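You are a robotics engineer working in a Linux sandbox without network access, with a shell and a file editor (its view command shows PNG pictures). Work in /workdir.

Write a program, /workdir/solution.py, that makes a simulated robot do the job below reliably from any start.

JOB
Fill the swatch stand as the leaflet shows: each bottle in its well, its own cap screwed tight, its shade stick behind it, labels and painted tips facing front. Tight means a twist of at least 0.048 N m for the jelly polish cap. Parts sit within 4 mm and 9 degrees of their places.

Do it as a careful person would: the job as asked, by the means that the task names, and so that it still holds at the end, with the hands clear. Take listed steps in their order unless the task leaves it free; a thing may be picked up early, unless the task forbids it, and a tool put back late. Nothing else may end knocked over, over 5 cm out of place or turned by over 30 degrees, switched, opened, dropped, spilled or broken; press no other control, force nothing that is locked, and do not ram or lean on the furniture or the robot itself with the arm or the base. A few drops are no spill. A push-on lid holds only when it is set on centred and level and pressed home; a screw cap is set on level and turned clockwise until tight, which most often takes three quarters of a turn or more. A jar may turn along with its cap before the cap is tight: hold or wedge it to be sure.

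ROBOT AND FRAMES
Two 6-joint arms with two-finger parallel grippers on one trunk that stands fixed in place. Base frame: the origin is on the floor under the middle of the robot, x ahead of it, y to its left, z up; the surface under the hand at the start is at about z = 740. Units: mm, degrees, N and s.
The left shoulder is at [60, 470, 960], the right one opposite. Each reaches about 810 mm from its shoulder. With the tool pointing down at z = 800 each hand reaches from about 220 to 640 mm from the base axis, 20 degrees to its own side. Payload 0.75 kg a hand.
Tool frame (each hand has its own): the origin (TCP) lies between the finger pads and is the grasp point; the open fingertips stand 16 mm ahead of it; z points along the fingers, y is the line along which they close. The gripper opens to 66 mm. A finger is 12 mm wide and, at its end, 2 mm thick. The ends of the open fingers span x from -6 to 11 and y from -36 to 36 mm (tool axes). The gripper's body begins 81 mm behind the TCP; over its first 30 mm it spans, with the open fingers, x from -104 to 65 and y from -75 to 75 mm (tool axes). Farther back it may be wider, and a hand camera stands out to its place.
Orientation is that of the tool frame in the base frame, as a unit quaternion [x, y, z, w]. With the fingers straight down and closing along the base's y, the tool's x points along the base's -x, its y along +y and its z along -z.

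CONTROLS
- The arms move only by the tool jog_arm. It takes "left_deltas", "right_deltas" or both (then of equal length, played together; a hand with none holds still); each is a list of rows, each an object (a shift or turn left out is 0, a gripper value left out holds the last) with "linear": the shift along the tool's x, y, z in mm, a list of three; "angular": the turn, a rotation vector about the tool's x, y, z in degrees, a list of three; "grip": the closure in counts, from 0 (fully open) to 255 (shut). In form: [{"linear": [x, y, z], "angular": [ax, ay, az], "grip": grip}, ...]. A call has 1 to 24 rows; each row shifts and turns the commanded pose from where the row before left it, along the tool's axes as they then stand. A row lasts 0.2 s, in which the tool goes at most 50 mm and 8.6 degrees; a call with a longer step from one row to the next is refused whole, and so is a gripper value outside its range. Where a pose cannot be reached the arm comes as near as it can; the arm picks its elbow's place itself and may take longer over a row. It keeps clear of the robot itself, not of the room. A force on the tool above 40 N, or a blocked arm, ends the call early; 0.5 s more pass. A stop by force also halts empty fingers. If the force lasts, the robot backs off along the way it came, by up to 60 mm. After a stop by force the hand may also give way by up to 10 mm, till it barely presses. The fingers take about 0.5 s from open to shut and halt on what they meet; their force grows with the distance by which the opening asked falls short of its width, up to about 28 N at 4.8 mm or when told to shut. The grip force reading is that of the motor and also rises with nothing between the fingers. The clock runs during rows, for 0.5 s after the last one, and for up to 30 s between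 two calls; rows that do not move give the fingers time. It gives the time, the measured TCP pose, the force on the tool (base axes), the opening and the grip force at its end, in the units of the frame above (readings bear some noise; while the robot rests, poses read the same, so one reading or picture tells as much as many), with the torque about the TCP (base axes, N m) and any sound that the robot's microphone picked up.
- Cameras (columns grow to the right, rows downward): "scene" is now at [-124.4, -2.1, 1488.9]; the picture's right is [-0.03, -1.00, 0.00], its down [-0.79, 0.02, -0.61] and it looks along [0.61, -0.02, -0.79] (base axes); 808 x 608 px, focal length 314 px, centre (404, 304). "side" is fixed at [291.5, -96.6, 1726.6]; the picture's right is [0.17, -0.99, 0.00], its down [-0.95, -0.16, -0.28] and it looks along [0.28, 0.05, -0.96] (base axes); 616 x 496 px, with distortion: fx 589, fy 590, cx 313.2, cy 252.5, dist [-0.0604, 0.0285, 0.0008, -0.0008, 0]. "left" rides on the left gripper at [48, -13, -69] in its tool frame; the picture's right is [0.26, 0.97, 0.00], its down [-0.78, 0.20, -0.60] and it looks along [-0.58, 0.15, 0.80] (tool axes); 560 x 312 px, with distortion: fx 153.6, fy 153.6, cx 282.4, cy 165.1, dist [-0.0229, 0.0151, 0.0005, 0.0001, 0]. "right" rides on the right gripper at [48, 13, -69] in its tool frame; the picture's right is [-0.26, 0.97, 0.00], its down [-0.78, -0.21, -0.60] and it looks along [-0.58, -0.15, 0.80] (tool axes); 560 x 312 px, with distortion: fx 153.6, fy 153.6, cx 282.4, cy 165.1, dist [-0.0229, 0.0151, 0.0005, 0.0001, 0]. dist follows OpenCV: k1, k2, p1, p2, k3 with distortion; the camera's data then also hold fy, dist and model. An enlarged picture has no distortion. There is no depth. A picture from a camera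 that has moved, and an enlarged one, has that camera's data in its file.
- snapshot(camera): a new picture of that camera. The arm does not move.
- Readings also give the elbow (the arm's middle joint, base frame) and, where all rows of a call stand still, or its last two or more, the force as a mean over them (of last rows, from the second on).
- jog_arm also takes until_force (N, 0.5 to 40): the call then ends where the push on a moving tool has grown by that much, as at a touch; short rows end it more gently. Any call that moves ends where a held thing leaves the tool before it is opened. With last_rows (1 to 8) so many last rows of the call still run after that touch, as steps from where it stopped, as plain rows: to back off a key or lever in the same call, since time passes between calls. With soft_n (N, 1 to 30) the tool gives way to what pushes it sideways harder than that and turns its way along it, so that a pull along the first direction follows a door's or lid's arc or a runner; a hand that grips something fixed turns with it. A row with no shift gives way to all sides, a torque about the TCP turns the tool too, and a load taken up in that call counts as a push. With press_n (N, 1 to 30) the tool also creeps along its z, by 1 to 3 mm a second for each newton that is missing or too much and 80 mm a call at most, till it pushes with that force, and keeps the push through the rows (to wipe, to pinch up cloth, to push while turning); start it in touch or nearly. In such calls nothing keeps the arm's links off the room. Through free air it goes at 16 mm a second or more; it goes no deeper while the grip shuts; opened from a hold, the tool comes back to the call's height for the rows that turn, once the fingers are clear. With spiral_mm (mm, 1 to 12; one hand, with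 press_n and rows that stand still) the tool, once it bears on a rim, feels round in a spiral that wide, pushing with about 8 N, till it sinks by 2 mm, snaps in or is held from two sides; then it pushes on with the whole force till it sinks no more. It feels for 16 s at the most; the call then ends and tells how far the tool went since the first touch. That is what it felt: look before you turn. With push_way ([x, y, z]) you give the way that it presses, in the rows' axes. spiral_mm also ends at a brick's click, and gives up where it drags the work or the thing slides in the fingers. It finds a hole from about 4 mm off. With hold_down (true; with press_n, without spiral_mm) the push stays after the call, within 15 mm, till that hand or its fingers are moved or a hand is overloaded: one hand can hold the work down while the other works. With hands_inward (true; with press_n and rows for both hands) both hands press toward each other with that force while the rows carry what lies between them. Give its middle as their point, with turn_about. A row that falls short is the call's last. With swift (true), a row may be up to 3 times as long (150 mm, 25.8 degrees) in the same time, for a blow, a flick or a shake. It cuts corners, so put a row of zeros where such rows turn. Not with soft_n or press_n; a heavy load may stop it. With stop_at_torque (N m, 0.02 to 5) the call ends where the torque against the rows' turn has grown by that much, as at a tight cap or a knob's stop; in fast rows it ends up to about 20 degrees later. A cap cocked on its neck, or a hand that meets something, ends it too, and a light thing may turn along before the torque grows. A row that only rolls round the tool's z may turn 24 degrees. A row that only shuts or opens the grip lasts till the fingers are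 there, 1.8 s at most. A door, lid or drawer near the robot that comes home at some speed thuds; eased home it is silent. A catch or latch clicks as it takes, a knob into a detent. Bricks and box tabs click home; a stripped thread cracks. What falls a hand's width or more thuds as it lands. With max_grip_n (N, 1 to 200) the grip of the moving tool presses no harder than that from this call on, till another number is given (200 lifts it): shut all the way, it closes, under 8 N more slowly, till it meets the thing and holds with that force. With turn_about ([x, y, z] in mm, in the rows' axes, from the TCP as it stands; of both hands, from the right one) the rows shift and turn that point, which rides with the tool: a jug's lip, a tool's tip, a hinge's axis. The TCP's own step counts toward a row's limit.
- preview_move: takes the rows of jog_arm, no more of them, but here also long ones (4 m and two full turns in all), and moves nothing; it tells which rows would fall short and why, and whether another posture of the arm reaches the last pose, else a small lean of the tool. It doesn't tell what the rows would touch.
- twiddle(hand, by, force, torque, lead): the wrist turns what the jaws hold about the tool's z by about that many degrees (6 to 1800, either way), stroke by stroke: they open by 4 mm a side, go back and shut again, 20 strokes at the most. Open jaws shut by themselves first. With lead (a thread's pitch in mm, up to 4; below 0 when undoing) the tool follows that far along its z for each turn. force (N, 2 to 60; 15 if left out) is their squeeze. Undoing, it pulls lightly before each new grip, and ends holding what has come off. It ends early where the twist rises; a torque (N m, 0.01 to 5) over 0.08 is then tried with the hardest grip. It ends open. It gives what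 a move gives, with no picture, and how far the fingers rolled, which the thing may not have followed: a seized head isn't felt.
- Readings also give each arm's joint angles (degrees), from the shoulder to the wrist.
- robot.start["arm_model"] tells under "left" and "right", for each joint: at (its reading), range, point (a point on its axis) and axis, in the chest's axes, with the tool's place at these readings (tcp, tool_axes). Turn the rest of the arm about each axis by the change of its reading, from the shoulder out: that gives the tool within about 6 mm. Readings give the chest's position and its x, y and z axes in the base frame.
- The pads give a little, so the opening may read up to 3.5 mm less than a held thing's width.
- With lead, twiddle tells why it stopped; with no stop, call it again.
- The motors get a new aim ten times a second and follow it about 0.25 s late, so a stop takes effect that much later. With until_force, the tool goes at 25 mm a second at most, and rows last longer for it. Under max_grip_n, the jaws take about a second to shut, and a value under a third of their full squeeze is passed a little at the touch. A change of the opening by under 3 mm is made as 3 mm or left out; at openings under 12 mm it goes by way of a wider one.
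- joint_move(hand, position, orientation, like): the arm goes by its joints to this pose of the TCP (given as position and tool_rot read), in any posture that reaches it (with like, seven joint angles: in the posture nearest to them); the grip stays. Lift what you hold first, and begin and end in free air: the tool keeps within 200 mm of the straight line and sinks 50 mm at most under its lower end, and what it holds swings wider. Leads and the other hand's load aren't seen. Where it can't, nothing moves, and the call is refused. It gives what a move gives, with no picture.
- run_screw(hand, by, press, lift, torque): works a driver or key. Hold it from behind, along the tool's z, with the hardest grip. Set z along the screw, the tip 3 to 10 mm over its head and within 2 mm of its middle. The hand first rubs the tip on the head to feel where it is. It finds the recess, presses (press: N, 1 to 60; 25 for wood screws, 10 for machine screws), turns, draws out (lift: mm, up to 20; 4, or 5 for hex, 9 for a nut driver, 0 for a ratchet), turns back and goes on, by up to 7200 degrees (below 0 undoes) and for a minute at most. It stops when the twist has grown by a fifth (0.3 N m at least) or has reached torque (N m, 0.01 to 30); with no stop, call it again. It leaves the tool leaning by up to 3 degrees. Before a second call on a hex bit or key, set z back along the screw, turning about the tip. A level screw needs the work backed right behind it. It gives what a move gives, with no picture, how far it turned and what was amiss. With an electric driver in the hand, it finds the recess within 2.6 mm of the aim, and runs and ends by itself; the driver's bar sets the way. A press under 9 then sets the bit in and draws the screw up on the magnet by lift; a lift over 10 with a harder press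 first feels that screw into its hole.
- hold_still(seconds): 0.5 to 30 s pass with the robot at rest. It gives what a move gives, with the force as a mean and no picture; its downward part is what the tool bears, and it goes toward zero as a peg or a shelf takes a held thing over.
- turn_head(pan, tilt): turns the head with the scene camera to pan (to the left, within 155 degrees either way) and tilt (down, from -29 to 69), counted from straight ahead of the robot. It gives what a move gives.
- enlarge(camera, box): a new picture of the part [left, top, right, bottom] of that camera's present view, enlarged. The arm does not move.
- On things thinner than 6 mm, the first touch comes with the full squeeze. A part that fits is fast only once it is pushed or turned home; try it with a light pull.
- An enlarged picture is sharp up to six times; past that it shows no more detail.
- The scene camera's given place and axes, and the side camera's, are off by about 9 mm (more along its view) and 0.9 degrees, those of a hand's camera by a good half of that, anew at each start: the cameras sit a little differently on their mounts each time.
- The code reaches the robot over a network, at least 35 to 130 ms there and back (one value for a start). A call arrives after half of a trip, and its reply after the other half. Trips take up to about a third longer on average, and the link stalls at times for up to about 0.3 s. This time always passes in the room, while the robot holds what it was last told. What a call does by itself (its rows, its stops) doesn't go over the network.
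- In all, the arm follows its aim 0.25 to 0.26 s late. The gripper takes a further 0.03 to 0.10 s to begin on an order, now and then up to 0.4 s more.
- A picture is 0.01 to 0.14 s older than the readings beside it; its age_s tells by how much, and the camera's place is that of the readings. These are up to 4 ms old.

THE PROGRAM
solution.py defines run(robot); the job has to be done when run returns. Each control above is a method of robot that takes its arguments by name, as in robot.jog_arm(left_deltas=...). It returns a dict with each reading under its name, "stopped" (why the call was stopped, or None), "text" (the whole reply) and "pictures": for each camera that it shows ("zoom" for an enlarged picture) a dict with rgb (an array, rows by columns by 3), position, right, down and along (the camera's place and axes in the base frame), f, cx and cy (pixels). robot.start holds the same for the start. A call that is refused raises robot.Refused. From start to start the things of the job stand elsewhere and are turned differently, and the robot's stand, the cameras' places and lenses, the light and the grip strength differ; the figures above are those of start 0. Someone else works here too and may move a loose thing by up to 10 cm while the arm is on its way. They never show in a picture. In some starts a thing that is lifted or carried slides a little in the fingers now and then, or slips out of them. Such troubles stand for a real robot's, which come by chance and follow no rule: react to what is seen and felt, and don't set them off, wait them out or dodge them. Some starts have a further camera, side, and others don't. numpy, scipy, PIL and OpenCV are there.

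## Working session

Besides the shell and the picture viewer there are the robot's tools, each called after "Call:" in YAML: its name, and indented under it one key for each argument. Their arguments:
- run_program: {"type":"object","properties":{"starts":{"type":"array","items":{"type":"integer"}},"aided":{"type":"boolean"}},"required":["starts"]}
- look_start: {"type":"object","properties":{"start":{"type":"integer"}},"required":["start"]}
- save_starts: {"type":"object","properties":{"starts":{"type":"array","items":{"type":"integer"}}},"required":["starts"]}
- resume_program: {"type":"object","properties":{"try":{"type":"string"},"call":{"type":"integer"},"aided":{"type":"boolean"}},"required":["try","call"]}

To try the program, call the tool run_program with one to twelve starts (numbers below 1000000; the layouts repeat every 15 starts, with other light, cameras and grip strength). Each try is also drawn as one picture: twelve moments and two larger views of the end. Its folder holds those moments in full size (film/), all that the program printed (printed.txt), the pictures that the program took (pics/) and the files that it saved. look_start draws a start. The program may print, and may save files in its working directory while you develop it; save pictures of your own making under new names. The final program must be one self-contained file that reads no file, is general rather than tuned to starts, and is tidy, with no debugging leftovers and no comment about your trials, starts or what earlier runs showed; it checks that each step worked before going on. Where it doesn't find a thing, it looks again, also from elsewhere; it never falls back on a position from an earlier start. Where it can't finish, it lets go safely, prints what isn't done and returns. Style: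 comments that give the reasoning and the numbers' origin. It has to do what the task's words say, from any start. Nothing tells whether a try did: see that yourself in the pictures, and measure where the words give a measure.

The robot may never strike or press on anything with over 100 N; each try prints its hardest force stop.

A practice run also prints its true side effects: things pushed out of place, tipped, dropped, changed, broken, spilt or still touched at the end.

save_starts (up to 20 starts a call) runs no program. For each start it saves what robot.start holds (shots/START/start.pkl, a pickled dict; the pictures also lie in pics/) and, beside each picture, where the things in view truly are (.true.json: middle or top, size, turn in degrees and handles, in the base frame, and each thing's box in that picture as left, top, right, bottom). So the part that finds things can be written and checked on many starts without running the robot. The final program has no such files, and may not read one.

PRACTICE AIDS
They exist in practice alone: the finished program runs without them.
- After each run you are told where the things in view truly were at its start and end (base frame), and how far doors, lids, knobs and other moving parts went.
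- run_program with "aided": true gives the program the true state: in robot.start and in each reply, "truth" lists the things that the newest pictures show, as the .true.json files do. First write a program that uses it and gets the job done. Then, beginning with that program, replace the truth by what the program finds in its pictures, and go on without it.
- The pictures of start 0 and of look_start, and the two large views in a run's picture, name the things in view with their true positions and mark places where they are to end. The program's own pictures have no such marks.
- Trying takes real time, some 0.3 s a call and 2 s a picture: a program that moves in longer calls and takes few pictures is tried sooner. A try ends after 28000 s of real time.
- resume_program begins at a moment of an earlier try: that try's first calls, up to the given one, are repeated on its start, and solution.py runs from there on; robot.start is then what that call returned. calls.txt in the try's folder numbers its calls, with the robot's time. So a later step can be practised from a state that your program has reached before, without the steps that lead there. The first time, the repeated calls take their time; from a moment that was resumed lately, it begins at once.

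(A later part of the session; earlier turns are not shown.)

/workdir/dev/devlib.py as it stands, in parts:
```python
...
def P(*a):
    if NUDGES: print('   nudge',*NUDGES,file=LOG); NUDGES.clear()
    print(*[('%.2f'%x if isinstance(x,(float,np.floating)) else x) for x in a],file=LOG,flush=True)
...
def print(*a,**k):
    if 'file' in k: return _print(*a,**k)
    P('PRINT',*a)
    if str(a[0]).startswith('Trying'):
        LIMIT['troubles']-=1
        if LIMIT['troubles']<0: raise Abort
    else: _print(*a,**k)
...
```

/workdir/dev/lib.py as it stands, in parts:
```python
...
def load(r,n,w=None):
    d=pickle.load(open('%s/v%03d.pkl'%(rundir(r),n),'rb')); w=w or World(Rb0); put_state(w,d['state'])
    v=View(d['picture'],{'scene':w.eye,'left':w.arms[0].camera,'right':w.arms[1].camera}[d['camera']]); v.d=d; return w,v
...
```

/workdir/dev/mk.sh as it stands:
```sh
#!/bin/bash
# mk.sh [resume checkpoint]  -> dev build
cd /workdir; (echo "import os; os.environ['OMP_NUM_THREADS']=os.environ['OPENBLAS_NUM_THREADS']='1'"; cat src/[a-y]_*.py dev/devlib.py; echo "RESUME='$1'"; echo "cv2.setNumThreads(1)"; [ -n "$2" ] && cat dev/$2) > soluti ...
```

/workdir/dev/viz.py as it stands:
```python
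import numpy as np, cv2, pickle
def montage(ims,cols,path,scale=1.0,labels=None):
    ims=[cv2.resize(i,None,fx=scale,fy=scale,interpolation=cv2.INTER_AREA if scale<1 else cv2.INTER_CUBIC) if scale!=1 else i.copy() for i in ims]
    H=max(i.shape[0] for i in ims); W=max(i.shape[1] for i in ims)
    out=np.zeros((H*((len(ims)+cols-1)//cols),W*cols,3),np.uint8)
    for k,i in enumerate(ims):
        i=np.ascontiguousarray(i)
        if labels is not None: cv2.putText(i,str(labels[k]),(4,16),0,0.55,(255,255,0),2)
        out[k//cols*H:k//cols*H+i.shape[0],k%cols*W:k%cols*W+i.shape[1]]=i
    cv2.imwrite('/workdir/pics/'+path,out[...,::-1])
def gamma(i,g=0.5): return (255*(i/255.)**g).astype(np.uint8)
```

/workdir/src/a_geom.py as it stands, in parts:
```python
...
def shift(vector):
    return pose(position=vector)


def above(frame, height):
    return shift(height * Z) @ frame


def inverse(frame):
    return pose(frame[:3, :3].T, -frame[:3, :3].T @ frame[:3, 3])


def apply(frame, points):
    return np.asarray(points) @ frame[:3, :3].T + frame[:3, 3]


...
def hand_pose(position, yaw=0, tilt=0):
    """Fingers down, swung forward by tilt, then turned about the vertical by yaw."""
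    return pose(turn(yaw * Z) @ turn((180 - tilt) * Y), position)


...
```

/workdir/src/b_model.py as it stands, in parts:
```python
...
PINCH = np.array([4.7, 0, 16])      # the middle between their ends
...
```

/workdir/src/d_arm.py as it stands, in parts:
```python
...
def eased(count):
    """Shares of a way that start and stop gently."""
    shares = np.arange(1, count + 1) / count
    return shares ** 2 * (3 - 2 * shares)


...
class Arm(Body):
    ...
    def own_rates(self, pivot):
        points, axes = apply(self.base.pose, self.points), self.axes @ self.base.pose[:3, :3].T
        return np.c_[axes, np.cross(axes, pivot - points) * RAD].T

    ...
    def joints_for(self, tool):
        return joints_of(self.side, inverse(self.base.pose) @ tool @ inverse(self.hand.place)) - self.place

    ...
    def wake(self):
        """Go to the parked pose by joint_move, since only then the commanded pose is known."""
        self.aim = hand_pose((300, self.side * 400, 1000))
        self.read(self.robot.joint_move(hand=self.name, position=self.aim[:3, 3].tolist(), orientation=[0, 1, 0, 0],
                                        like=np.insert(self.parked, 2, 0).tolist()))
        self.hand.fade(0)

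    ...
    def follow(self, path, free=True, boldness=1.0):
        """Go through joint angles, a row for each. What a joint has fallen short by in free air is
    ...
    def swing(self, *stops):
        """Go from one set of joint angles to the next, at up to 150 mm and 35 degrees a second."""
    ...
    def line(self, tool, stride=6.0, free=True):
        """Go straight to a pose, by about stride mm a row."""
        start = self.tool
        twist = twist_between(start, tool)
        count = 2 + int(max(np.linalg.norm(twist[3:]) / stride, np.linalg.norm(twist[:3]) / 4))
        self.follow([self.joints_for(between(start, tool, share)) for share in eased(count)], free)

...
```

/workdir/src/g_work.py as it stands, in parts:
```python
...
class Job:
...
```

Call:
run_program:
  starts: [145,146]
  aided: true

```text
start 145: the program ran to its end; ended at 898 s after 231 calls; force stops 0; side effects: none; picture: runs/030_start145/film.png
truly, at the start (base frame, mm): jelly polish bottle middle [523.0, 187.0, 768.0], turned -90.0 degrees; shade stick middle [616.0, -243.0, 800.0], turned -90.0 degrees; jelly polish bottle middle [486.0, 139.0, 768.0], turned -152.0 degrees; shade stick middle [616.0, 190.0, 800.0], turned -90.0 degrees; jelly polish bottle middle [523.0, 232.0, 768.0], turned -90.0 degrees; shade stick middle [616.0, -329.0, 800.0], turned -90.0 degrees; jelly polish bottle middle [473.0, 232.0, 768.0], turned -90.0 degrees; shade stick middle [616.0, 233.0, 800.0], turned -90.0 degrees; jelly polish bottle middle [528.0, 132.0, 768.0], turned 104.0 degrees; shade stick middle [616.0, 147.0, 800.0], turned -90.0 degrees; jelly polish bottle middle [473.0, 187.0, 768.0], turned -90.0 degrees; shade stick middle [616.0, -286.0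, 800.0], turned -90.0 degrees; jelly polish cap middle [473.0, -328.0, 782.0], turned -90.0 degrees; jelly polish cap middle [523.0, -283.0, 782.0], turned -90.0 degrees; jelly polish cap middle [473.0, -238.0, 782.0], turned -90.0 degrees; jelly polish cap middle [523.0, -328.0, 782.0], turned -90.0 degrees
truly, at the end (base frame, mm): jelly polish bottle middle [523.0, 187.0, 768.0], turned -90.0 degrees; shade stick middle [616.0, -243.0, 800.0], turned -90.0 degrees; jelly polish bottle middle [486.0, 139.0, 768.0], turned -152.0 degrees; shade stick middle [616.0, 190.0, 800.0], turned -90.0 degrees; jelly polish bottle middle [523.0, 232.0, 768.0], turned -90.0 degrees; shade stick middle [616.0, -329.0, 800.0], turned -90.0 degrees; jelly polish bottle middle [473.0, 232.0, 768.0], turned -90.0 degrees; shade stick middle [616.0, 233.0, 800.0], turned -90.0 degrees; jelly polish bottle middle [528.0, 132.0, 768.0], turned 104.0 degrees; shade stick middle [616.0, 147.0, 800.0], turned -90.0 degrees; jelly polish bottle middle [473.0, 187.0, 768.0], turned -90.0 degrees; shade stick middle [616.0, -286.0, 800.0], turned -90.0 degrees; jelly polish cap middle [473.0, -328.0, 782.0], turned -90.0 degrees; jelly polish cap middle [523.0, -283.0, 782.0], turned -90.0 degrees; jelly polish cap middle [473.0, -238.0, 782.0], turned -90.0 degrees; jelly polish cap middle [523.0, -328.0, 782.0], turned -90.0 degrees
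Not done: bottle 01 Snow, bottle 02 Coral, bottle 03 Ice, bottle 04 Blush, bottle 05 Dusk, bottle 06 Reef, cap 01 Snow, cap 02 Coral, cap 03 Ice, cap 04 Blush, cap 05 Dusk, cap 06 Reef, stick 01 Snow, stick 02 Coral, stick 03 Ice, stick 04 Blush, stick 05 Dusk, stick 06 Reef

start 146: the program ran to its end; ended at 792 s after 202 calls; force stops 0; side effects: none; picture: runs/030_start146/film.png
truly, at the start (base frame, mm): jelly polish bottle middle [523.0, 137.0, 768.0], turned -90.0 degrees; shade stick middle [616.0, -293.0, 800.0], turned -90.0 degrees; jelly polish bottle middle [473.0, 92.0, 768.0], turned -90.0 degrees; shade stick middle [616.0, 140.0, 800.0], turned -90.0 degrees; jelly polish bottle middle [541.0, 198.0, 768.0], turned 12.0 degrees; shade stick middle [616.0, -379.0, 800.0], turned -90.0 degrees; jelly polish bottle middle [473.0, 182.0, 768.0], turned -90.0 degrees; shade stick middle [616.0, 183.0, 800.0], turned -90.0 degrees; jelly polish bottle middle [523.0, 92.0, 768.0], turned -90.0 degrees; shade stick middle [616.0, 97.0, 800.0], turned -90.0 degrees; jelly polish bottle middle [473.0, 137.0, 768.0], turned -90.0 degrees; shade stick middle [616.0, -336.0, 800.0], turned -90.0 degrees; jelly polish cap middle [473.0, -378.0, 782.0], turned -90.0 degrees; jelly polish cap middle [523.0, -333.0, 782.0], turned -90.0 degrees; jelly polish cap middle [473.0, -288.0, 782.0], turned -90.0 degrees; jelly polish cap middle [523.0, -378.0, 782.0], turned -90.0 degrees
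truly, at the end (base frame, mm): jelly polish bottle middle [523.0, 137.0, 768.0], turned -90.0 degrees; shade stick middle [616.0, -293.0, 800.0], turned -90.0 degrees; jelly polish bottle middle [473.0, 92.0, 768.0], turned -90.0 degrees; shade stick middle [616.0, 140.0, 800.0], turned -90.0 degrees; jelly polish bottle middle [541.0, 198.0, 768.0], turned 12.0 degrees; shade stick middle [616.0, -379.0, 800.0], turned -90.0 degrees; jelly polish bottle middle [473.0, 182.0, 768.0], turned -90.0 degrees; shade stick middle [616.0, 183.0, 800.0], turned -90.0 degrees; jelly polish bottle middle [523.0, 92.0, 768.0], turned -90.0 degrees; shade stick middle [616.0, 97.0, 800.0], turned -90.0 degrees; jelly polish bottle middle [473.0, 137.0, 768.0], turned -90.0 degrees; shade stick middle [616.0, -336.0, 800.0], turned -90.0 degrees; jelly polish cap middle [473.0, -378.0, 782.0], turned -90.0 degrees; jelly polish cap middle [523.0, -333.0, 782.0], turned -90.0 degrees; jelly polish cap middle [473.0, -288.0, 782.0], turned -90.0 degrees; jelly polish cap middle [523.0, -378.0, 782.0], turned -90.0 degrees
Not done: bottle 01 Snow, bottle 02 Coral, bottle 03 Ice, bottle 04 Blush, bottle 05 Dusk, bottle 06 Reef, cap 01 Snow, cap 02 Coral, cap 03 Ice, cap 04 Blush, cap 05 Dusk, cap 06 Reef, stick 01 Snow, stick 02 Coral, stick 03 Ice, stick 04 Blush, stick 05 Dusk, stick 06 Reef
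```

```bash
cd /workdir/dev; cat ../runs/030*/out.txt | grep -v PRINT | cut -c1-220; cat > lag2.py <<'E'
from lib import *
np.set_printoptions(precision=3)
for f in sorted(glob.glob('../runs/030*/lags.pkl')):
    D=pickle.load(open(f,'rb')); s,a,b,t=[np.array([x[i] for x in D]) for i in range(4)]
    for k in range(6):
        A=np.c_[t,s[:,k]*t]; y=(b-a)[:,k]; x=np.linalg.lstsq(A,y,rcond=None)[0]; print(k,x,'%.3f'%(y-A@x).std(),end=' | ')
    print()
E
python lag2.py
```

```text
(-0.9 -1.6 2) (-0.9 -0.1 6) (-0.8 1.0 7) (-0.5 1.1 9) (0.1 0.7 10) (0.4 0.7 10) (0.2 0.7 11) (0.1 0.1 10) t 33 down (-0.4 1.1 -3.4)
(-1.0 -0.2 8) (0.2 -0.3 8) (-0.4 -0.3 7) (-0.1 -0.4 8) (0.3 -0.0 9) t 14 down (-0.4 0.3 -3.3)
(-1.9 0.2 7) (-1.4 1.2 11) (-0.9 1.9 14) (-0.8 1.8 15) (-0.6 1.4 16) (-0.3 1.1 17) (-0.3 0.9 17) (0.1 0.9 18) (0.2 0.9 18) (-0.6 -0.3 16) (-0.7 0.2 17) (-0.5 0.2 18) t 58 down (-0.6 -0.2 -2.1)
(-1.4 -0.8 5) (-0.6 1.0 9) (-0.4 0.6 9) (-0.2 0.6 10) (-0.0 0.6 11) (-0.1 -0.2 10) t 21 down (-0.9 0.9 -3.7)
(-3.2 0.6 8) (-3.9 -0.3 7) (-3.6 -0.2 8) (-3.7 -0.2 8) (-3.7 -0.3 8) (-3.5 -0.5 9) (-3.4 -0.2 10) (-2.7 0.0 13) (-2.0 1.0 16) (-1.6 1.6 19) (-1.7 1.3 19) (-1.3 1.1 20) t 60 down (-1.7 0.9 -1.8)
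(-4.0 1.3 7) (-4.3 0.6 6) (-4.0 0.7 6) (-4.0 0.9 7) (-4.1 1.0 8) (-3.9 1.2 9) (-3.7 0.4 10) (-3.8 0.7 10) (-3.7 0.3 11) (-3.9 -0.1 11) (-3.9 0.2 12) (-3.5 0.6 13) t 60 down (-3.0 0.8 -2.1)
(-0.6 -0.6 8) (-0.0 1.4 10) (-0.5 1.9 11) (-0.3 1.6 12) (-0.1 1.6 13) (-0.2 1.4 13) (-0.3 1.0 14) (-0.5 0.5 14) (-0.6 0.6 15) (-0.2 0.4 16) (-0.1 0.4 16) (-0.1 0.3 17) t 54 down (-0.2 0.2 -4.7)
(-1.1 -0.8 8) (-0.4 -0.5 10) (-0.6 -0.2 11) (-0.4 0.6 12) (0.0 0.2 12) t 16 down (-0.1 0.2 -3.7)
(-0.9 -0.4 8) (0.7 1.0 12) (0.4 0.3 13) (0.4 0.3 13) (0.3 0.2 13) (0.1 0.1 13) t 17 down (-0.3 -0.3 -1.6)
(-1.6 -0.2 8) (-0.5 -0.3 8) (-0.4 -0.1 9) (-0.3 0.4 9) (-0.1 0.3 10) (-0.1 -0.0 10) t 17 down (-0.5 -0.3 -1.9)
(-2.0 1.3 8) (-1.9 0.1 8) (-0.9 -0.8 8) (-0.7 -0.5 9) (-0.4 -0.2 10) (-0.4 0.1 10) (0.3 -1.3 11) (0.3 -1.4 11) (0.3 -1.1 12) (-0.2 -0.4 12) (0.4 1.3 13) (-0.1 1.1 11) t 51 down (-0.3 0.4 -1.9)
(-0.6 -1.7 7) (-0.9 -0.7 8) (-1.1 0.1 9) (-0.9 0.3 10) (-0.4 0.1 11) (-0.3 -0.1 11) (0.3 0.5 14) (-0.3 -0.1 14) (-0.3 -0.2 15) (-0.0 -0.2 15) t 30 down (-1.3 -0.9 -2.6)
(-1.5 -3.1 7) (-0.3 -0.7 15) (0.0 1.0 20) (-0.3 0.9 20) (0.5 1.0 27) (0.5 1.3 32) (0.4 1.5 38) (0.2 1.5 39) (0.2 1.2 39) (-1.7 -0.7 28) (-0.4 1.2 35) (-2.2 -0.6 25) t 60 down (-2.6 0.5 -9.5)
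(-2.2 -3.6 -2) (-1.8 -1.6 7) (-1.8 -1.2 9) (-1.9 -0.7 8) (-1.7 -0.5 9) (-1.3 -0.6 10) (-1.2 -0.3 11) (-0.9 0.0 13) (-0.3 0.9 19) (0.4 -0.3 19) (0.2 -0.3 19) (-0.9 1.0 16) t 56 down (-1.7 1.1 -12.0)
(-2.1 0.7 -1) (-2.1 0.5 -2) (-1.8 0.1 -0) (-1.9 0.8 -2) (-1.9 0.3 -3) (-1.5 0.4 -1) (-0.4 1.3 6) (-1.2 0.6 3) (-0.8 0.3 4) (-0.4 0.9 7) (-0.1 0.4 8) (0.2 0.9 10) t 57 down (0.2 1.6 1.7)
(-2.4 -1.9 4) (-3.6 -1.9 -3) (-3.5 -1.4 -4) (-3.2 -1.4 -3) (-3.2 -1.1 -2) (-3.4 -0.5 1) (-2.6 0.4 3) (-1.4 0.1 9) (-0.5 -0.9 5) (-1.2 -0.3 1) (-1.0 -0.0 2) (-0.9 0.1 3) t 60 down (-2.3 -0.2 -4.5)
(-0.1 -0.3 7) (0.3 0.4 9) (-0.8 0.3 9) (-0.6 0.6 11) (-0.5 0.3 11) (-0.0 0.6 12) (-0.4 0.0 11) (-0.4 0.3 14) (-0.6 0.3 13) (-0.3 0.2 15) (-1.5 -0.4 9) (-1.2 0.1 9) t 49 down (-0.6 1.3 -3.6)
(-4.6 -2.1 12) (-4.1 -1.3 17) (-4.3 -0.7 19) (-4.3 -0.4 19) (-4.2 -0.2 20) (-4.1 0.2 21) (-3.8 -0.1 22) (-3.8 0.9 26) (-2.7 2.4 53) (-3.4 1.3 38) (-2.1 3.5 54) (-0.8 4.4 69) t 59 down (-10.3 -5.7 -14.8)
END #231 clock 898 real 682 cpu 2 pics 0
(2.1 -3.7 9) (1.7 -2.5 9) (1.4 -1.9 10) (1.0 -1.8 11) (0.7 -1.6 13) (0.1 -0.3 13) (-0.2 0.5 15) (-0.4 -0.1 13) (0.3 0.1 14) t 32 down (0.2 0.2 -4.8)
(-1.8 -0.3 6) (-1.6 -0.0 6) (-1.3 0.0 7) (-1.1 0.0 8) (-0.8 0.4 10) (-0.5 0.3 10) (-0.1 0.2 11) t 29 down (-1.1 -0.1 -4.3)
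(-2.0 -0.0 7) (-1.9 0.6 7) (-1.4 0.6 8) (-1.4 0.2 8) (-1.1 0.5 9) (-1.0 0.1 10) (-0.7 0.4 11) (-0.4 0.4 12) (-0.4 0.0 12) (-0.3 0.2 14) (0.0 0.2 14) t 45 down (-1.2 0.5 -5.8)
(-2.2 -0.2 8) (-2.1 0.2 8) (-1.5 0.5 9) (-1.2 0.3 10) (-0.5 0.4 11) (-0.4 0.3 12) (-0.4 0.0 13) (0.0 0.0 15) t 32 down (-0.1 -0.4 -3.2)
(-1.5 0.2 8) (-1.3 0.6 11) (-1.1 0.2 12) (-0.5 0.6 16) (-0.3 0.1 17) (-0.3 0.0 17) (-0.0 -0.0 18) t 25 down (-1.1 -0.2 -3.6)
(-1.1 -0.6 6) (-0.9 0.3 7) (-1.0 0.2 8) (-0.6 0.1 9) (-0.4 0.7 10) (-0.3 0.3 10) (-0.3 0.2 11) (-0.2 0.0 11) t 31 down (-0.5 0.6 -5.7)
(-1.4 -0.6 7) (-0.2 -0.1 9) t 5 down (-0.7 0.4 -4.9)
(-1.1 -0.4 7) (-0.2 0.0 9) t 5 down (-0.2 0.8 -4.2)
(-1.4 0.5 7) (-1.8 0.5 7) (-1.6 -0.1 7) (-0.9 -0.1 9) (-0.8 0.2 10) (-0.6 0.3 10) (-0.5 -0.1 11) (-0.3 0.1 11) (-0.2 0.4 12) (-0.1 0.2 12) t 38 down (-0.0 0.2 -4.1)
(-2.2 0.0 8) (-1.3 1.0 8) (-1.2 0.8 9) (-0.8 0.2 9) (-0.7 0.2 11) (-0.6 -0.2 12) (-0.4 0.2 13) (-0.2 0.3 13) (-0.2 0.4 13) (-0.2 0.2 13) t 38 down (0.0 -0.2 -3.6)
(-0.8 -1.4 8) (-0.6 -0.7 9) (0.1 0.3 11) (-0.2 0.0 10) t 10 down (-1.1 0.3 -4.3)
(-1.6 -0.0 7) (-0.7 -0.3 9) (-0.4 -0.1 9) (-0.2 -0.1 10) t 11 down (-0.3 0.1 -3.1)
(-3.2 -2.6 5) (-3.0 -1.4 8) (-3.2 -1.0 9) (-3.1 -1.3 9) (-3.0 -1.0 11) (-2.1 -0.3 14) (-1.5 0.5 16) (-1.5 0.1 16) (-0.8 0.8 20) (-0.4 0.9 22) (-0.3 0.6 22) (-0.3 0.2 23) t 58 down (-0.5 1.7 -2.4)
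(-4.8 -5.7 -19) (-4.5 -4.2 -10) (-4.7 -2.7 7) (-4.3 -1.3 20) (-3.3 -0.2 31) (-2.4 1.4 41) (-2.8 1.6 39) (-2.4 1.5 39) (-2.2 1.2 39) (-2.1 1.0 40) (-1.8 0.9 40) (-1.6 0.6 41) t 60 down (-7.1 -5.7 -22.8)
(0.1 -1.2 4) (-1.0 1.0 5) (-1.4 1.3 5) (-1.0 1.2 6) (-0.9 0.8 6) (-0.7 0.4 7) (-0.3 1.6 10) (-0.9 1.1 8) (-1.3 1.4 8) (-0.8 1.4 9) (-0.8 1.0 10) (-0.6 0.8 12) t 60 down (-1.2 0.8 -2.0)
(-2.7 -1.0 7) (-2.7 -0.3 9) (-2.5 0.4 10) (-2.0 0.8 12) (-1.7 0.5 14) (-1.6 0.8 15) (-1.3 0.8 17) (-0.8 0.8 19) (-0.8 0.7 20) (-1.0 0.6 20) (-0.8 2.0 23) (-0.5 1.9 24) t 60 down (-2.4 0.8 -8.4)
(-0.5 -1.1 -10) (-1.3 1.0 -12) (-1.1 1.8 -12) (-0.8 2.3 -8) (-0.5 1.5 -7) (-0.5 1.2 -1) (-1.1 1.1 2) (-1.5 1.0 -10) (-1.8 1.4 -15) (-2.5 1.4 -15) (-2.7 1.1 -15) (-2.2 1.3 -14) t 60 down (-2.6 1.2 -0.0)
(-2.2 0.0 1) (-2.4 1.0 1) (-2.1 0.9 3) (-0.9 2.0 7) (-0.6 1.8 8) (-0.4 1.4 8) (-1.3 0.0 6) (-1.3 0.3 6) (-1.0 0.2 7) (-0.6 0.2 8) (-0.4 0.6 10) (-0.3 0.4 10) t 58 down (-0.0 0.7 -1.4)
END #202 clock 792 real 600 cpu 2 pics 0
0 [0.001 0.009] 0.034 | 1 [-0.009  0.   ] 0.178 | 2 [-0.01   0.033] 0.686 | 3 [0.022 0.023] 0.168 | 4 [0.006 0.016] 0.245 | 5 [-0.012  0.   ] 0.289 | 
0 [0.002 0.008] 0.017 | 1 [-0.006  0.   ] 0.229 | 2 [0.001 0.07 ] 0.599 | 3 [0.03  0.061] 0.188 | 4 [0.006 0.009] 0.253 | 5 [-0.02  0.  ] 0.289 | 
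```

```bash
cd /workdir; cat > dev/x7.py <<'E'
def work(j):
    rng=np.random.default_rng(K); out=[]
    for arm in j.arms: arm.wake()
    arm=j.arms[1]; np.set_printoptions(precision=2)
    for tool in (hand_pose((533,25,900),10,45),hand_pose((578,-160,900),0,36),hand_pose((615,-25,920),0,55)):
        arm.swing(arm.joints_for(above(tool,30))); P('joints',arm.joints_for(tool))
        for scale,n in ((1,5),(1,9),(1.8,6),(0,5)):
            log=[]; M=[]
            for trial in range(2):
                T=shift(rng.uniform(-3,3,3))@tool; local=apply(inverse(T),apply(T,PINCH)-45*Z); target=apply(T,local)
                arm.line(above(T,20)); J=arm.own_rates(target)[3:]
                Ds=np.array(list(product((-.35,.35),[0],(-1.2,1.2),(-1.2,1.2),(-1.2,1.2),[0])))*scale
                for D in Ds: D[1]=(14-J[2]@D)/J[2,1]
                D=min((D for D in Ds if D[1]<-1),key=lambda D:np.linalg.norm((J@D)[:2])); off=np.zeros(3)
                for k in range(5):
                    q=arm.joints_for(shift(off)@T); a=arm.joints; arm.surplus=np.zeros(6)
                    path=([a+s*(q+D-a) for s in eased(3)]+[q+D] if k else [q+D]*2)+[q+D*(1-s) for s in eased(n)]
                    arm.follow(path,False); miss=apply(arm.tool,local)-target; off-=miss*(1 if k==0 else .6)
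                    if k: M.append(miss)
                    log.append('(%.1f %.1f %.0f)'%tuple(miss))
            P(scale,n,'lat %.1f'%np.linalg.norm((J@D)[:2]),'rms',np.sqrt(np.mean(np.square(M),0)),*log[:5])
Job.work=work
E
dev/mk.sh "" x7.py
```

```text
(no output)
```

Call:
run_program:
  starts: [145,146]
  aided: true

```text
start 145: the program ran to its end; ended at 386 s after 150 calls; force stops 0; side effects: none; picture: runs/031_start145/film.png
truly, at the start (base frame, mm): jelly polish bottle middle [523.0, 187.0, 768.0], turned -90.0 degrees; shade stick middle [616.0, -243.0, 800.0], turned -90.0 degrees; jelly polish bottle middle [486.0, 139.0, 768.0], turned -152.0 degrees; shade stick middle [616.0, 190.0, 800.0], turned -90.0 degrees; jelly polish bottle middle [523.0, 232.0, 768.0], turned -90.0 degrees; shade stick middle [616.0, -329.0, 800.0], turned -90.0 degrees; jelly polish bottle middle [473.0, 232.0, 768.0], turned -90.0 degrees; shade stick middle [616.0, 233.0, 800.0], turned -90.0 degrees; jelly polish bottle middle [528.0, 132.0, 768.0], turned 104.0 degrees; shade stick middle [616.0, 147.0, 800.0], turned -90.0 degrees; jelly polish bottle middle [473.0, 187.0, 768.0], turned -90.0 degrees; shade stick middle [616.0, -286.0, 800.0], turned -90.0 degrees; jelly polish cap middle [473.0, -328.0, 782.0], turned -90.0 degrees; jelly polish cap middle [523.0, -283.0, 782.0], turned -90.0 degrees; jelly polish cap middle [473.0, -238.0, 782.0], turned -90.0 degrees; jelly polish cap middle [523.0, -328.0, 782.0], turned -90.0 degrees
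truly, at the end (base frame, mm): jelly polish bottle middle [523.0, 187.0, 768.0], turned -90.0 degrees; shade stick middle [616.0, -243.0, 800.0], turned -90.0 degrees; jelly polish bottle middle [486.0, 139.0, 768.0], turned -152.0 degrees; shade stick middle [616.0, 190.0, 800.0], turned -90.0 degrees; jelly polish bottle middle [523.0, 232.0, 768.0], turned -90.0 degrees; shade stick middle [616.0, -329.0, 800.0], turned -90.0 degrees; jelly polish bottle middle [473.0, 232.0, 768.0], turned -90.0 degrees; shade stick middle [616.0, 233.0, 800.0], turned -90.0 degrees; jelly polish bottle middle [528.0, 132.0, 768.0], turned 104.0 degrees; shade stick middle [616.0, 147.0, 800.0], turned -90.0 degrees; jelly polish bottle middle [473.0, 187.0, 768.0], turned -90.0 degrees; shade stick middle [616.0, -286.0, 800.0], turned -90.0 degrees; jelly polish cap middle [473.0, -328.0, 782.0], turned -90.0 degrees; jelly polish cap middle [523.0, -283.0, 782.0], turned -90.0 degrees; jelly polish cap middle [473.0, -238.0, 782.0], turned -90.0 degrees; jelly polish cap middle [523.0, -328.0, 782.0], turned -90.0 degrees
Not done: bottle 01 Snow, bottle 02 Coral, bottle 03 Ice, bottle 04 Blush, bottle 05 Dusk, bottle 06 Reef, cap 01 Snow, cap 02 Coral, cap 03 Ice, cap 04 Blush, cap 05 Dusk, cap 06 Reef, stick 01 Snow, stick 02 Coral, stick 03 Ice, stick 04 Blush, stick 05 Dusk, stick 06 Reef

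start 146: the program ran to its end; ended at 392 s after 150 calls; force stops 0; side effects: none; picture: runs/031_start146/film.png
truly, at the start (base frame, mm): jelly polish bottle middle [523.0, 137.0, 768.0], turned -90.0 degrees; shade stick middle [616.0, -293.0, 800.0], turned -90.0 degrees; jelly polish bottle middle [473.0, 92.0, 768.0], turned -90.0 degrees; shade stick middle [616.0, 140.0, 800.0], turned -90.0 degrees; jelly polish bottle middle [541.0, 198.0, 768.0], turned 12.0 degrees; shade stick middle [616.0, -379.0, 800.0], turned -90.0 degrees; jelly polish bottle middle [473.0, 182.0, 768.0], turned -90.0 degrees; shade stick middle [616.0, 183.0, 800.0], turned -90.0 degrees; jelly polish bottle middle [523.0, 92.0, 768.0], turned -90.0 degrees; shade stick middle [616.0, 97.0, 800.0], turned -90.0 degrees; jelly polish bottle middle [473.0, 137.0, 768.0], turned -90.0 degrees; shade stick middle [616.0, -336.0, 800.0], turned -90.0 degrees; jelly polish cap middle [473.0, -378.0, 782.0], turned -90.0 degrees; jelly polish cap middle [523.0, -333.0, 782.0], turned -90.0 degrees; jelly polish cap middle [473.0, -288.0, 782.0], turned -90.0 degrees; jelly polish cap middle [523.0, -378.0, 782.0], turned -90.0 degrees
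truly, at the end (base frame, mm): jelly polish bottle middle [523.0, 137.0, 768.0], turned -90.0 degrees; shade stick middle [616.0, -293.0, 800.0], turned -90.0 degrees; jelly polish bottle middle [473.0, 92.0, 768.0], turned -90.0 degrees; shade stick middle [616.0, 140.0, 800.0], turned -90.0 degrees; jelly polish bottle middle [541.0, 198.0, 768.0], turned 12.0 degrees; shade stick middle [616.0, -379.0, 800.0], turned -90.0 degrees; jelly polish bottle middle [473.0, 182.0, 768.0], turned -90.0 degrees; shade stick middle [616.0, 183.0, 800.0], turned -90.0 degrees; jelly polish bottle middle [523.0, 92.0, 768.0], turned -90.0 degrees; shade stick middle [616.0, 97.0, 800.0], turned -90.0 degrees; jelly polish bottle middle [473.0, 137.0, 768.0], turned -90.0 degrees; shade stick middle [616.0, -336.0, 800.0], turned -90.0 degrees; jelly polish cap middle [473.0, -378.0, 782.0], turned -90.0 degrees; jelly polish cap middle [523.0, -333.0, 782.0], turned -90.0 degrees; jelly polish cap middle [473.0, -288.0, 782.0], turned -90.0 degrees; jelly polish cap middle [523.0, -378.0, 782.0], turned -90.0 degrees
Not done: bottle 01 Snow, bottle 02 Coral, bottle 03 Ice, bottle 04 Blush, bottle 05 Dusk, bottle 06 Reef, cap 01 Snow, cap 02 Coral, cap 03 Ice, cap 04 Blush, cap 05 Dusk, cap 06 Reef, stick 01 Snow, stick 02 Coral, stick 03 Ice, stick 04 Blush, stick 05 Dusk, stick 06 Reef
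```

```bash
cd /workdir/dev; cat ../runs/031*/out.txt | grep -v PRINT | cut -c1-220
```

```text
joints [ 54.64  54.87  43.23 -38.3   53.29  60.19]
1 5 lat 3.7 rms [0.7  0.92 0.82] (-0.9 -0.1 -0) (-0.7 1.6 1) (-0.1 -0.7 -1) (0.2 -0.7 -1) (-0.2 0.5 -0)
1 9 lat 3.6 rms [0.71 0.88 1.01] (-0.6 0.1 -1) (0.9 0.3 2) (-1.4 0.3 -1) (-0.4 -0.7 1) (0.6 1.5 -1)
1.80 6 lat 4.8 rms [0.77 0.43 0.32] (-1.2 0.3 0) (-0.2 -0.4 0) (-0.9 -0.1 -1) (0.7 -0.4 0) (1.3 0.7 0)
0 5 lat 2.4 rms [0.8  2.4  3.75] (-0.9 0.3 -4) (-0.5 -0.5 4) (1.0 1.1 2) (0.5 -4.7 -4) (-1.4 3.2 5)
joints [ 37.74  36.18  74.33 -31.16  44.04  55.54]
1 5 lat 2.7 rms [0.59 0.91 1.09] (-0.3 -0.2 -1) (-0.2 0.6 0) (-0.5 -1.1 -1) (0.5 -0.5 1) (-0.8 0.1 0)
1 9 lat 2.7 rms [0.44 0.49 0.53] (-0.6 -0.4 0) (0.2 0.7 0) (0.2 0.0 1) (-0.7 -0.0 -0) (0.3 0.6 -0)
1.80 6 lat 3.6 rms [0.61 0.91 0.56] (-1.4 0.2 -0) (1.4 -0.6 0) (-0.7 -0.6 -1) (0.3 0.9 1) (-0.3 -0.7 1)
0 5 lat 2.9 rms [1.59 1.52 3.03] (0.8 1.4 0) (-1.8 0.0 -1) (1.1 -0.7 4) (-2.2 -0.0 -3) (2.1 -1.5 1)
joints [ 48.67  61.91  30.72 -48.29  55.48  65.56]
1 5 lat 4.2 rms [0.9  0.86 1.94] (-0.4 1.2 -1) (1.0 -0.9 3) (-1.1 1.1 -1) (-0.1 -0.6 -0) (-0.8 -0.6 -0)
1 9 lat 3.3 rms [0.6  0.62 1.47] (-1.1 0.1 0) (1.0 1.2 1) (0.3 -0.5 -0) (-0.9 -0.1 -2) (-0.0 -0.3 -2)
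1.80 6 lat 5.4 rms [0.63 0.71 1.3 ] (-0.8 -0.2 -0) (-0.6 1.0 0) (0.7 -0.2 -1) (0.8 0.6 -0) (0.4 -0.3 2)
0 5 lat 1.9 rms [0.9  1.44 2.45] (0.1 -0.6 -4) (-1.0 0.3 -1) (0.3 -0.5 1) (-0.4 1.7 4) (1.3 -2.1 -1)
END #150 clock 386 real 297 cpu 2 pics 0
joints [ 54.64  54.87  43.23 -38.3   53.29  60.19]
1 5 lat 3.6 rms [0.32 0.32 0.83] (-0.8 -1.1 -1) (0.3 0.3 1) (0.0 0.6 1) (0.0 0.5 -1) (-0.2 -0.1 -1)
1 9 lat 3.6 rms [0.44 0.33 1.17] (0.0 -0.8 -0) (-0.7 0.4 -1) (-0.3 0.1 0) (0.3 0.1 2) (-0.6 -0.2 -2)
1.80 6 lat 4.9 rms [0.29 0.28 0.57] (-0.9 -0.2 -1) (0.3 -0.1 0) (-0.1 -0.4 -0) (0.5 0.5 -1) (0.1 0.1 0)
0 5 lat 2.4 rms [1.21 1.5  3.61] (-1.7 -0.2 -4) (1.5 0.8 5) (0.7 0.5 0) (-1.6 -2.1 -2) (1.6 1.1 5)
joints [ 37.74  36.18  74.33 -31.16  44.04  55.54]
1 5 lat 2.8 rms [0.29 0.57 0.38] (-0.7 -1.6 -1) (-0.2 0.4 0) (-0.6 0.1 -0) (-0.3 0.2 0) (-0.1 0.2 -0)
1 9 lat 2.8 rms [0.32 0.54 0.66] (-0.7 -1.1 -1) (-0.2 0.7 0) (0.5 0.2 0) (-0.3 -0.7 -1) (-0.1 -0.2 0)
1.80 6 lat 3.8 rms [0.59 0.47 0.48] (-1.3 0.7 -2) (0.2 -0.1 0) (0.2 -0.4 -0) (-1.0 0.2 -1) (-0.3 -1.0 0)
0 5 lat 2.8 rms [0.94 1.34 2.42] (-0.0 1.2 -0) (0.0 -3.0 -1) (-0.2 1.6 2) (0.6 -0.4 -1) (-0.6 0.2 0)
joints [ 48.67  61.91  30.72 -48.29  55.48  65.56]
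1 5 lat 3.5 rms [0.46 0.27 0.81] (-0.7 -0.5 -2) (0.7 0.4 2) (0.3 0.1 -0) (-0.9 0.1 -0) (0.2 0.1 0)
1 9 lat 3.9 rms [0.49 0.92 1.52] (-0.6 0.5 -0) (0.9 -1.0 1) (-0.9 -0.0 -1) (0.4 0.1 0) (-0.2 -0.9 -0)
1.80 6 lat 5.3 rms [0.6  0.31 1.71] (-0.9 -0.1 -1) (-0.0 0.2 1) (0.4 -0.3 0) (-0.6 0.1 -0) (-0.2 0.2 -1)
0 5 lat 2.0 rms [1.02 0.58 3.86] (-0.4 -0.1 -3) (0.0 -0.4 2) (-0.6 0.9 -2) (1.5 -0.0 4) (-0.5 0.6 1)
END #150 clock 392 real 301 cpu 2 pics 0
```

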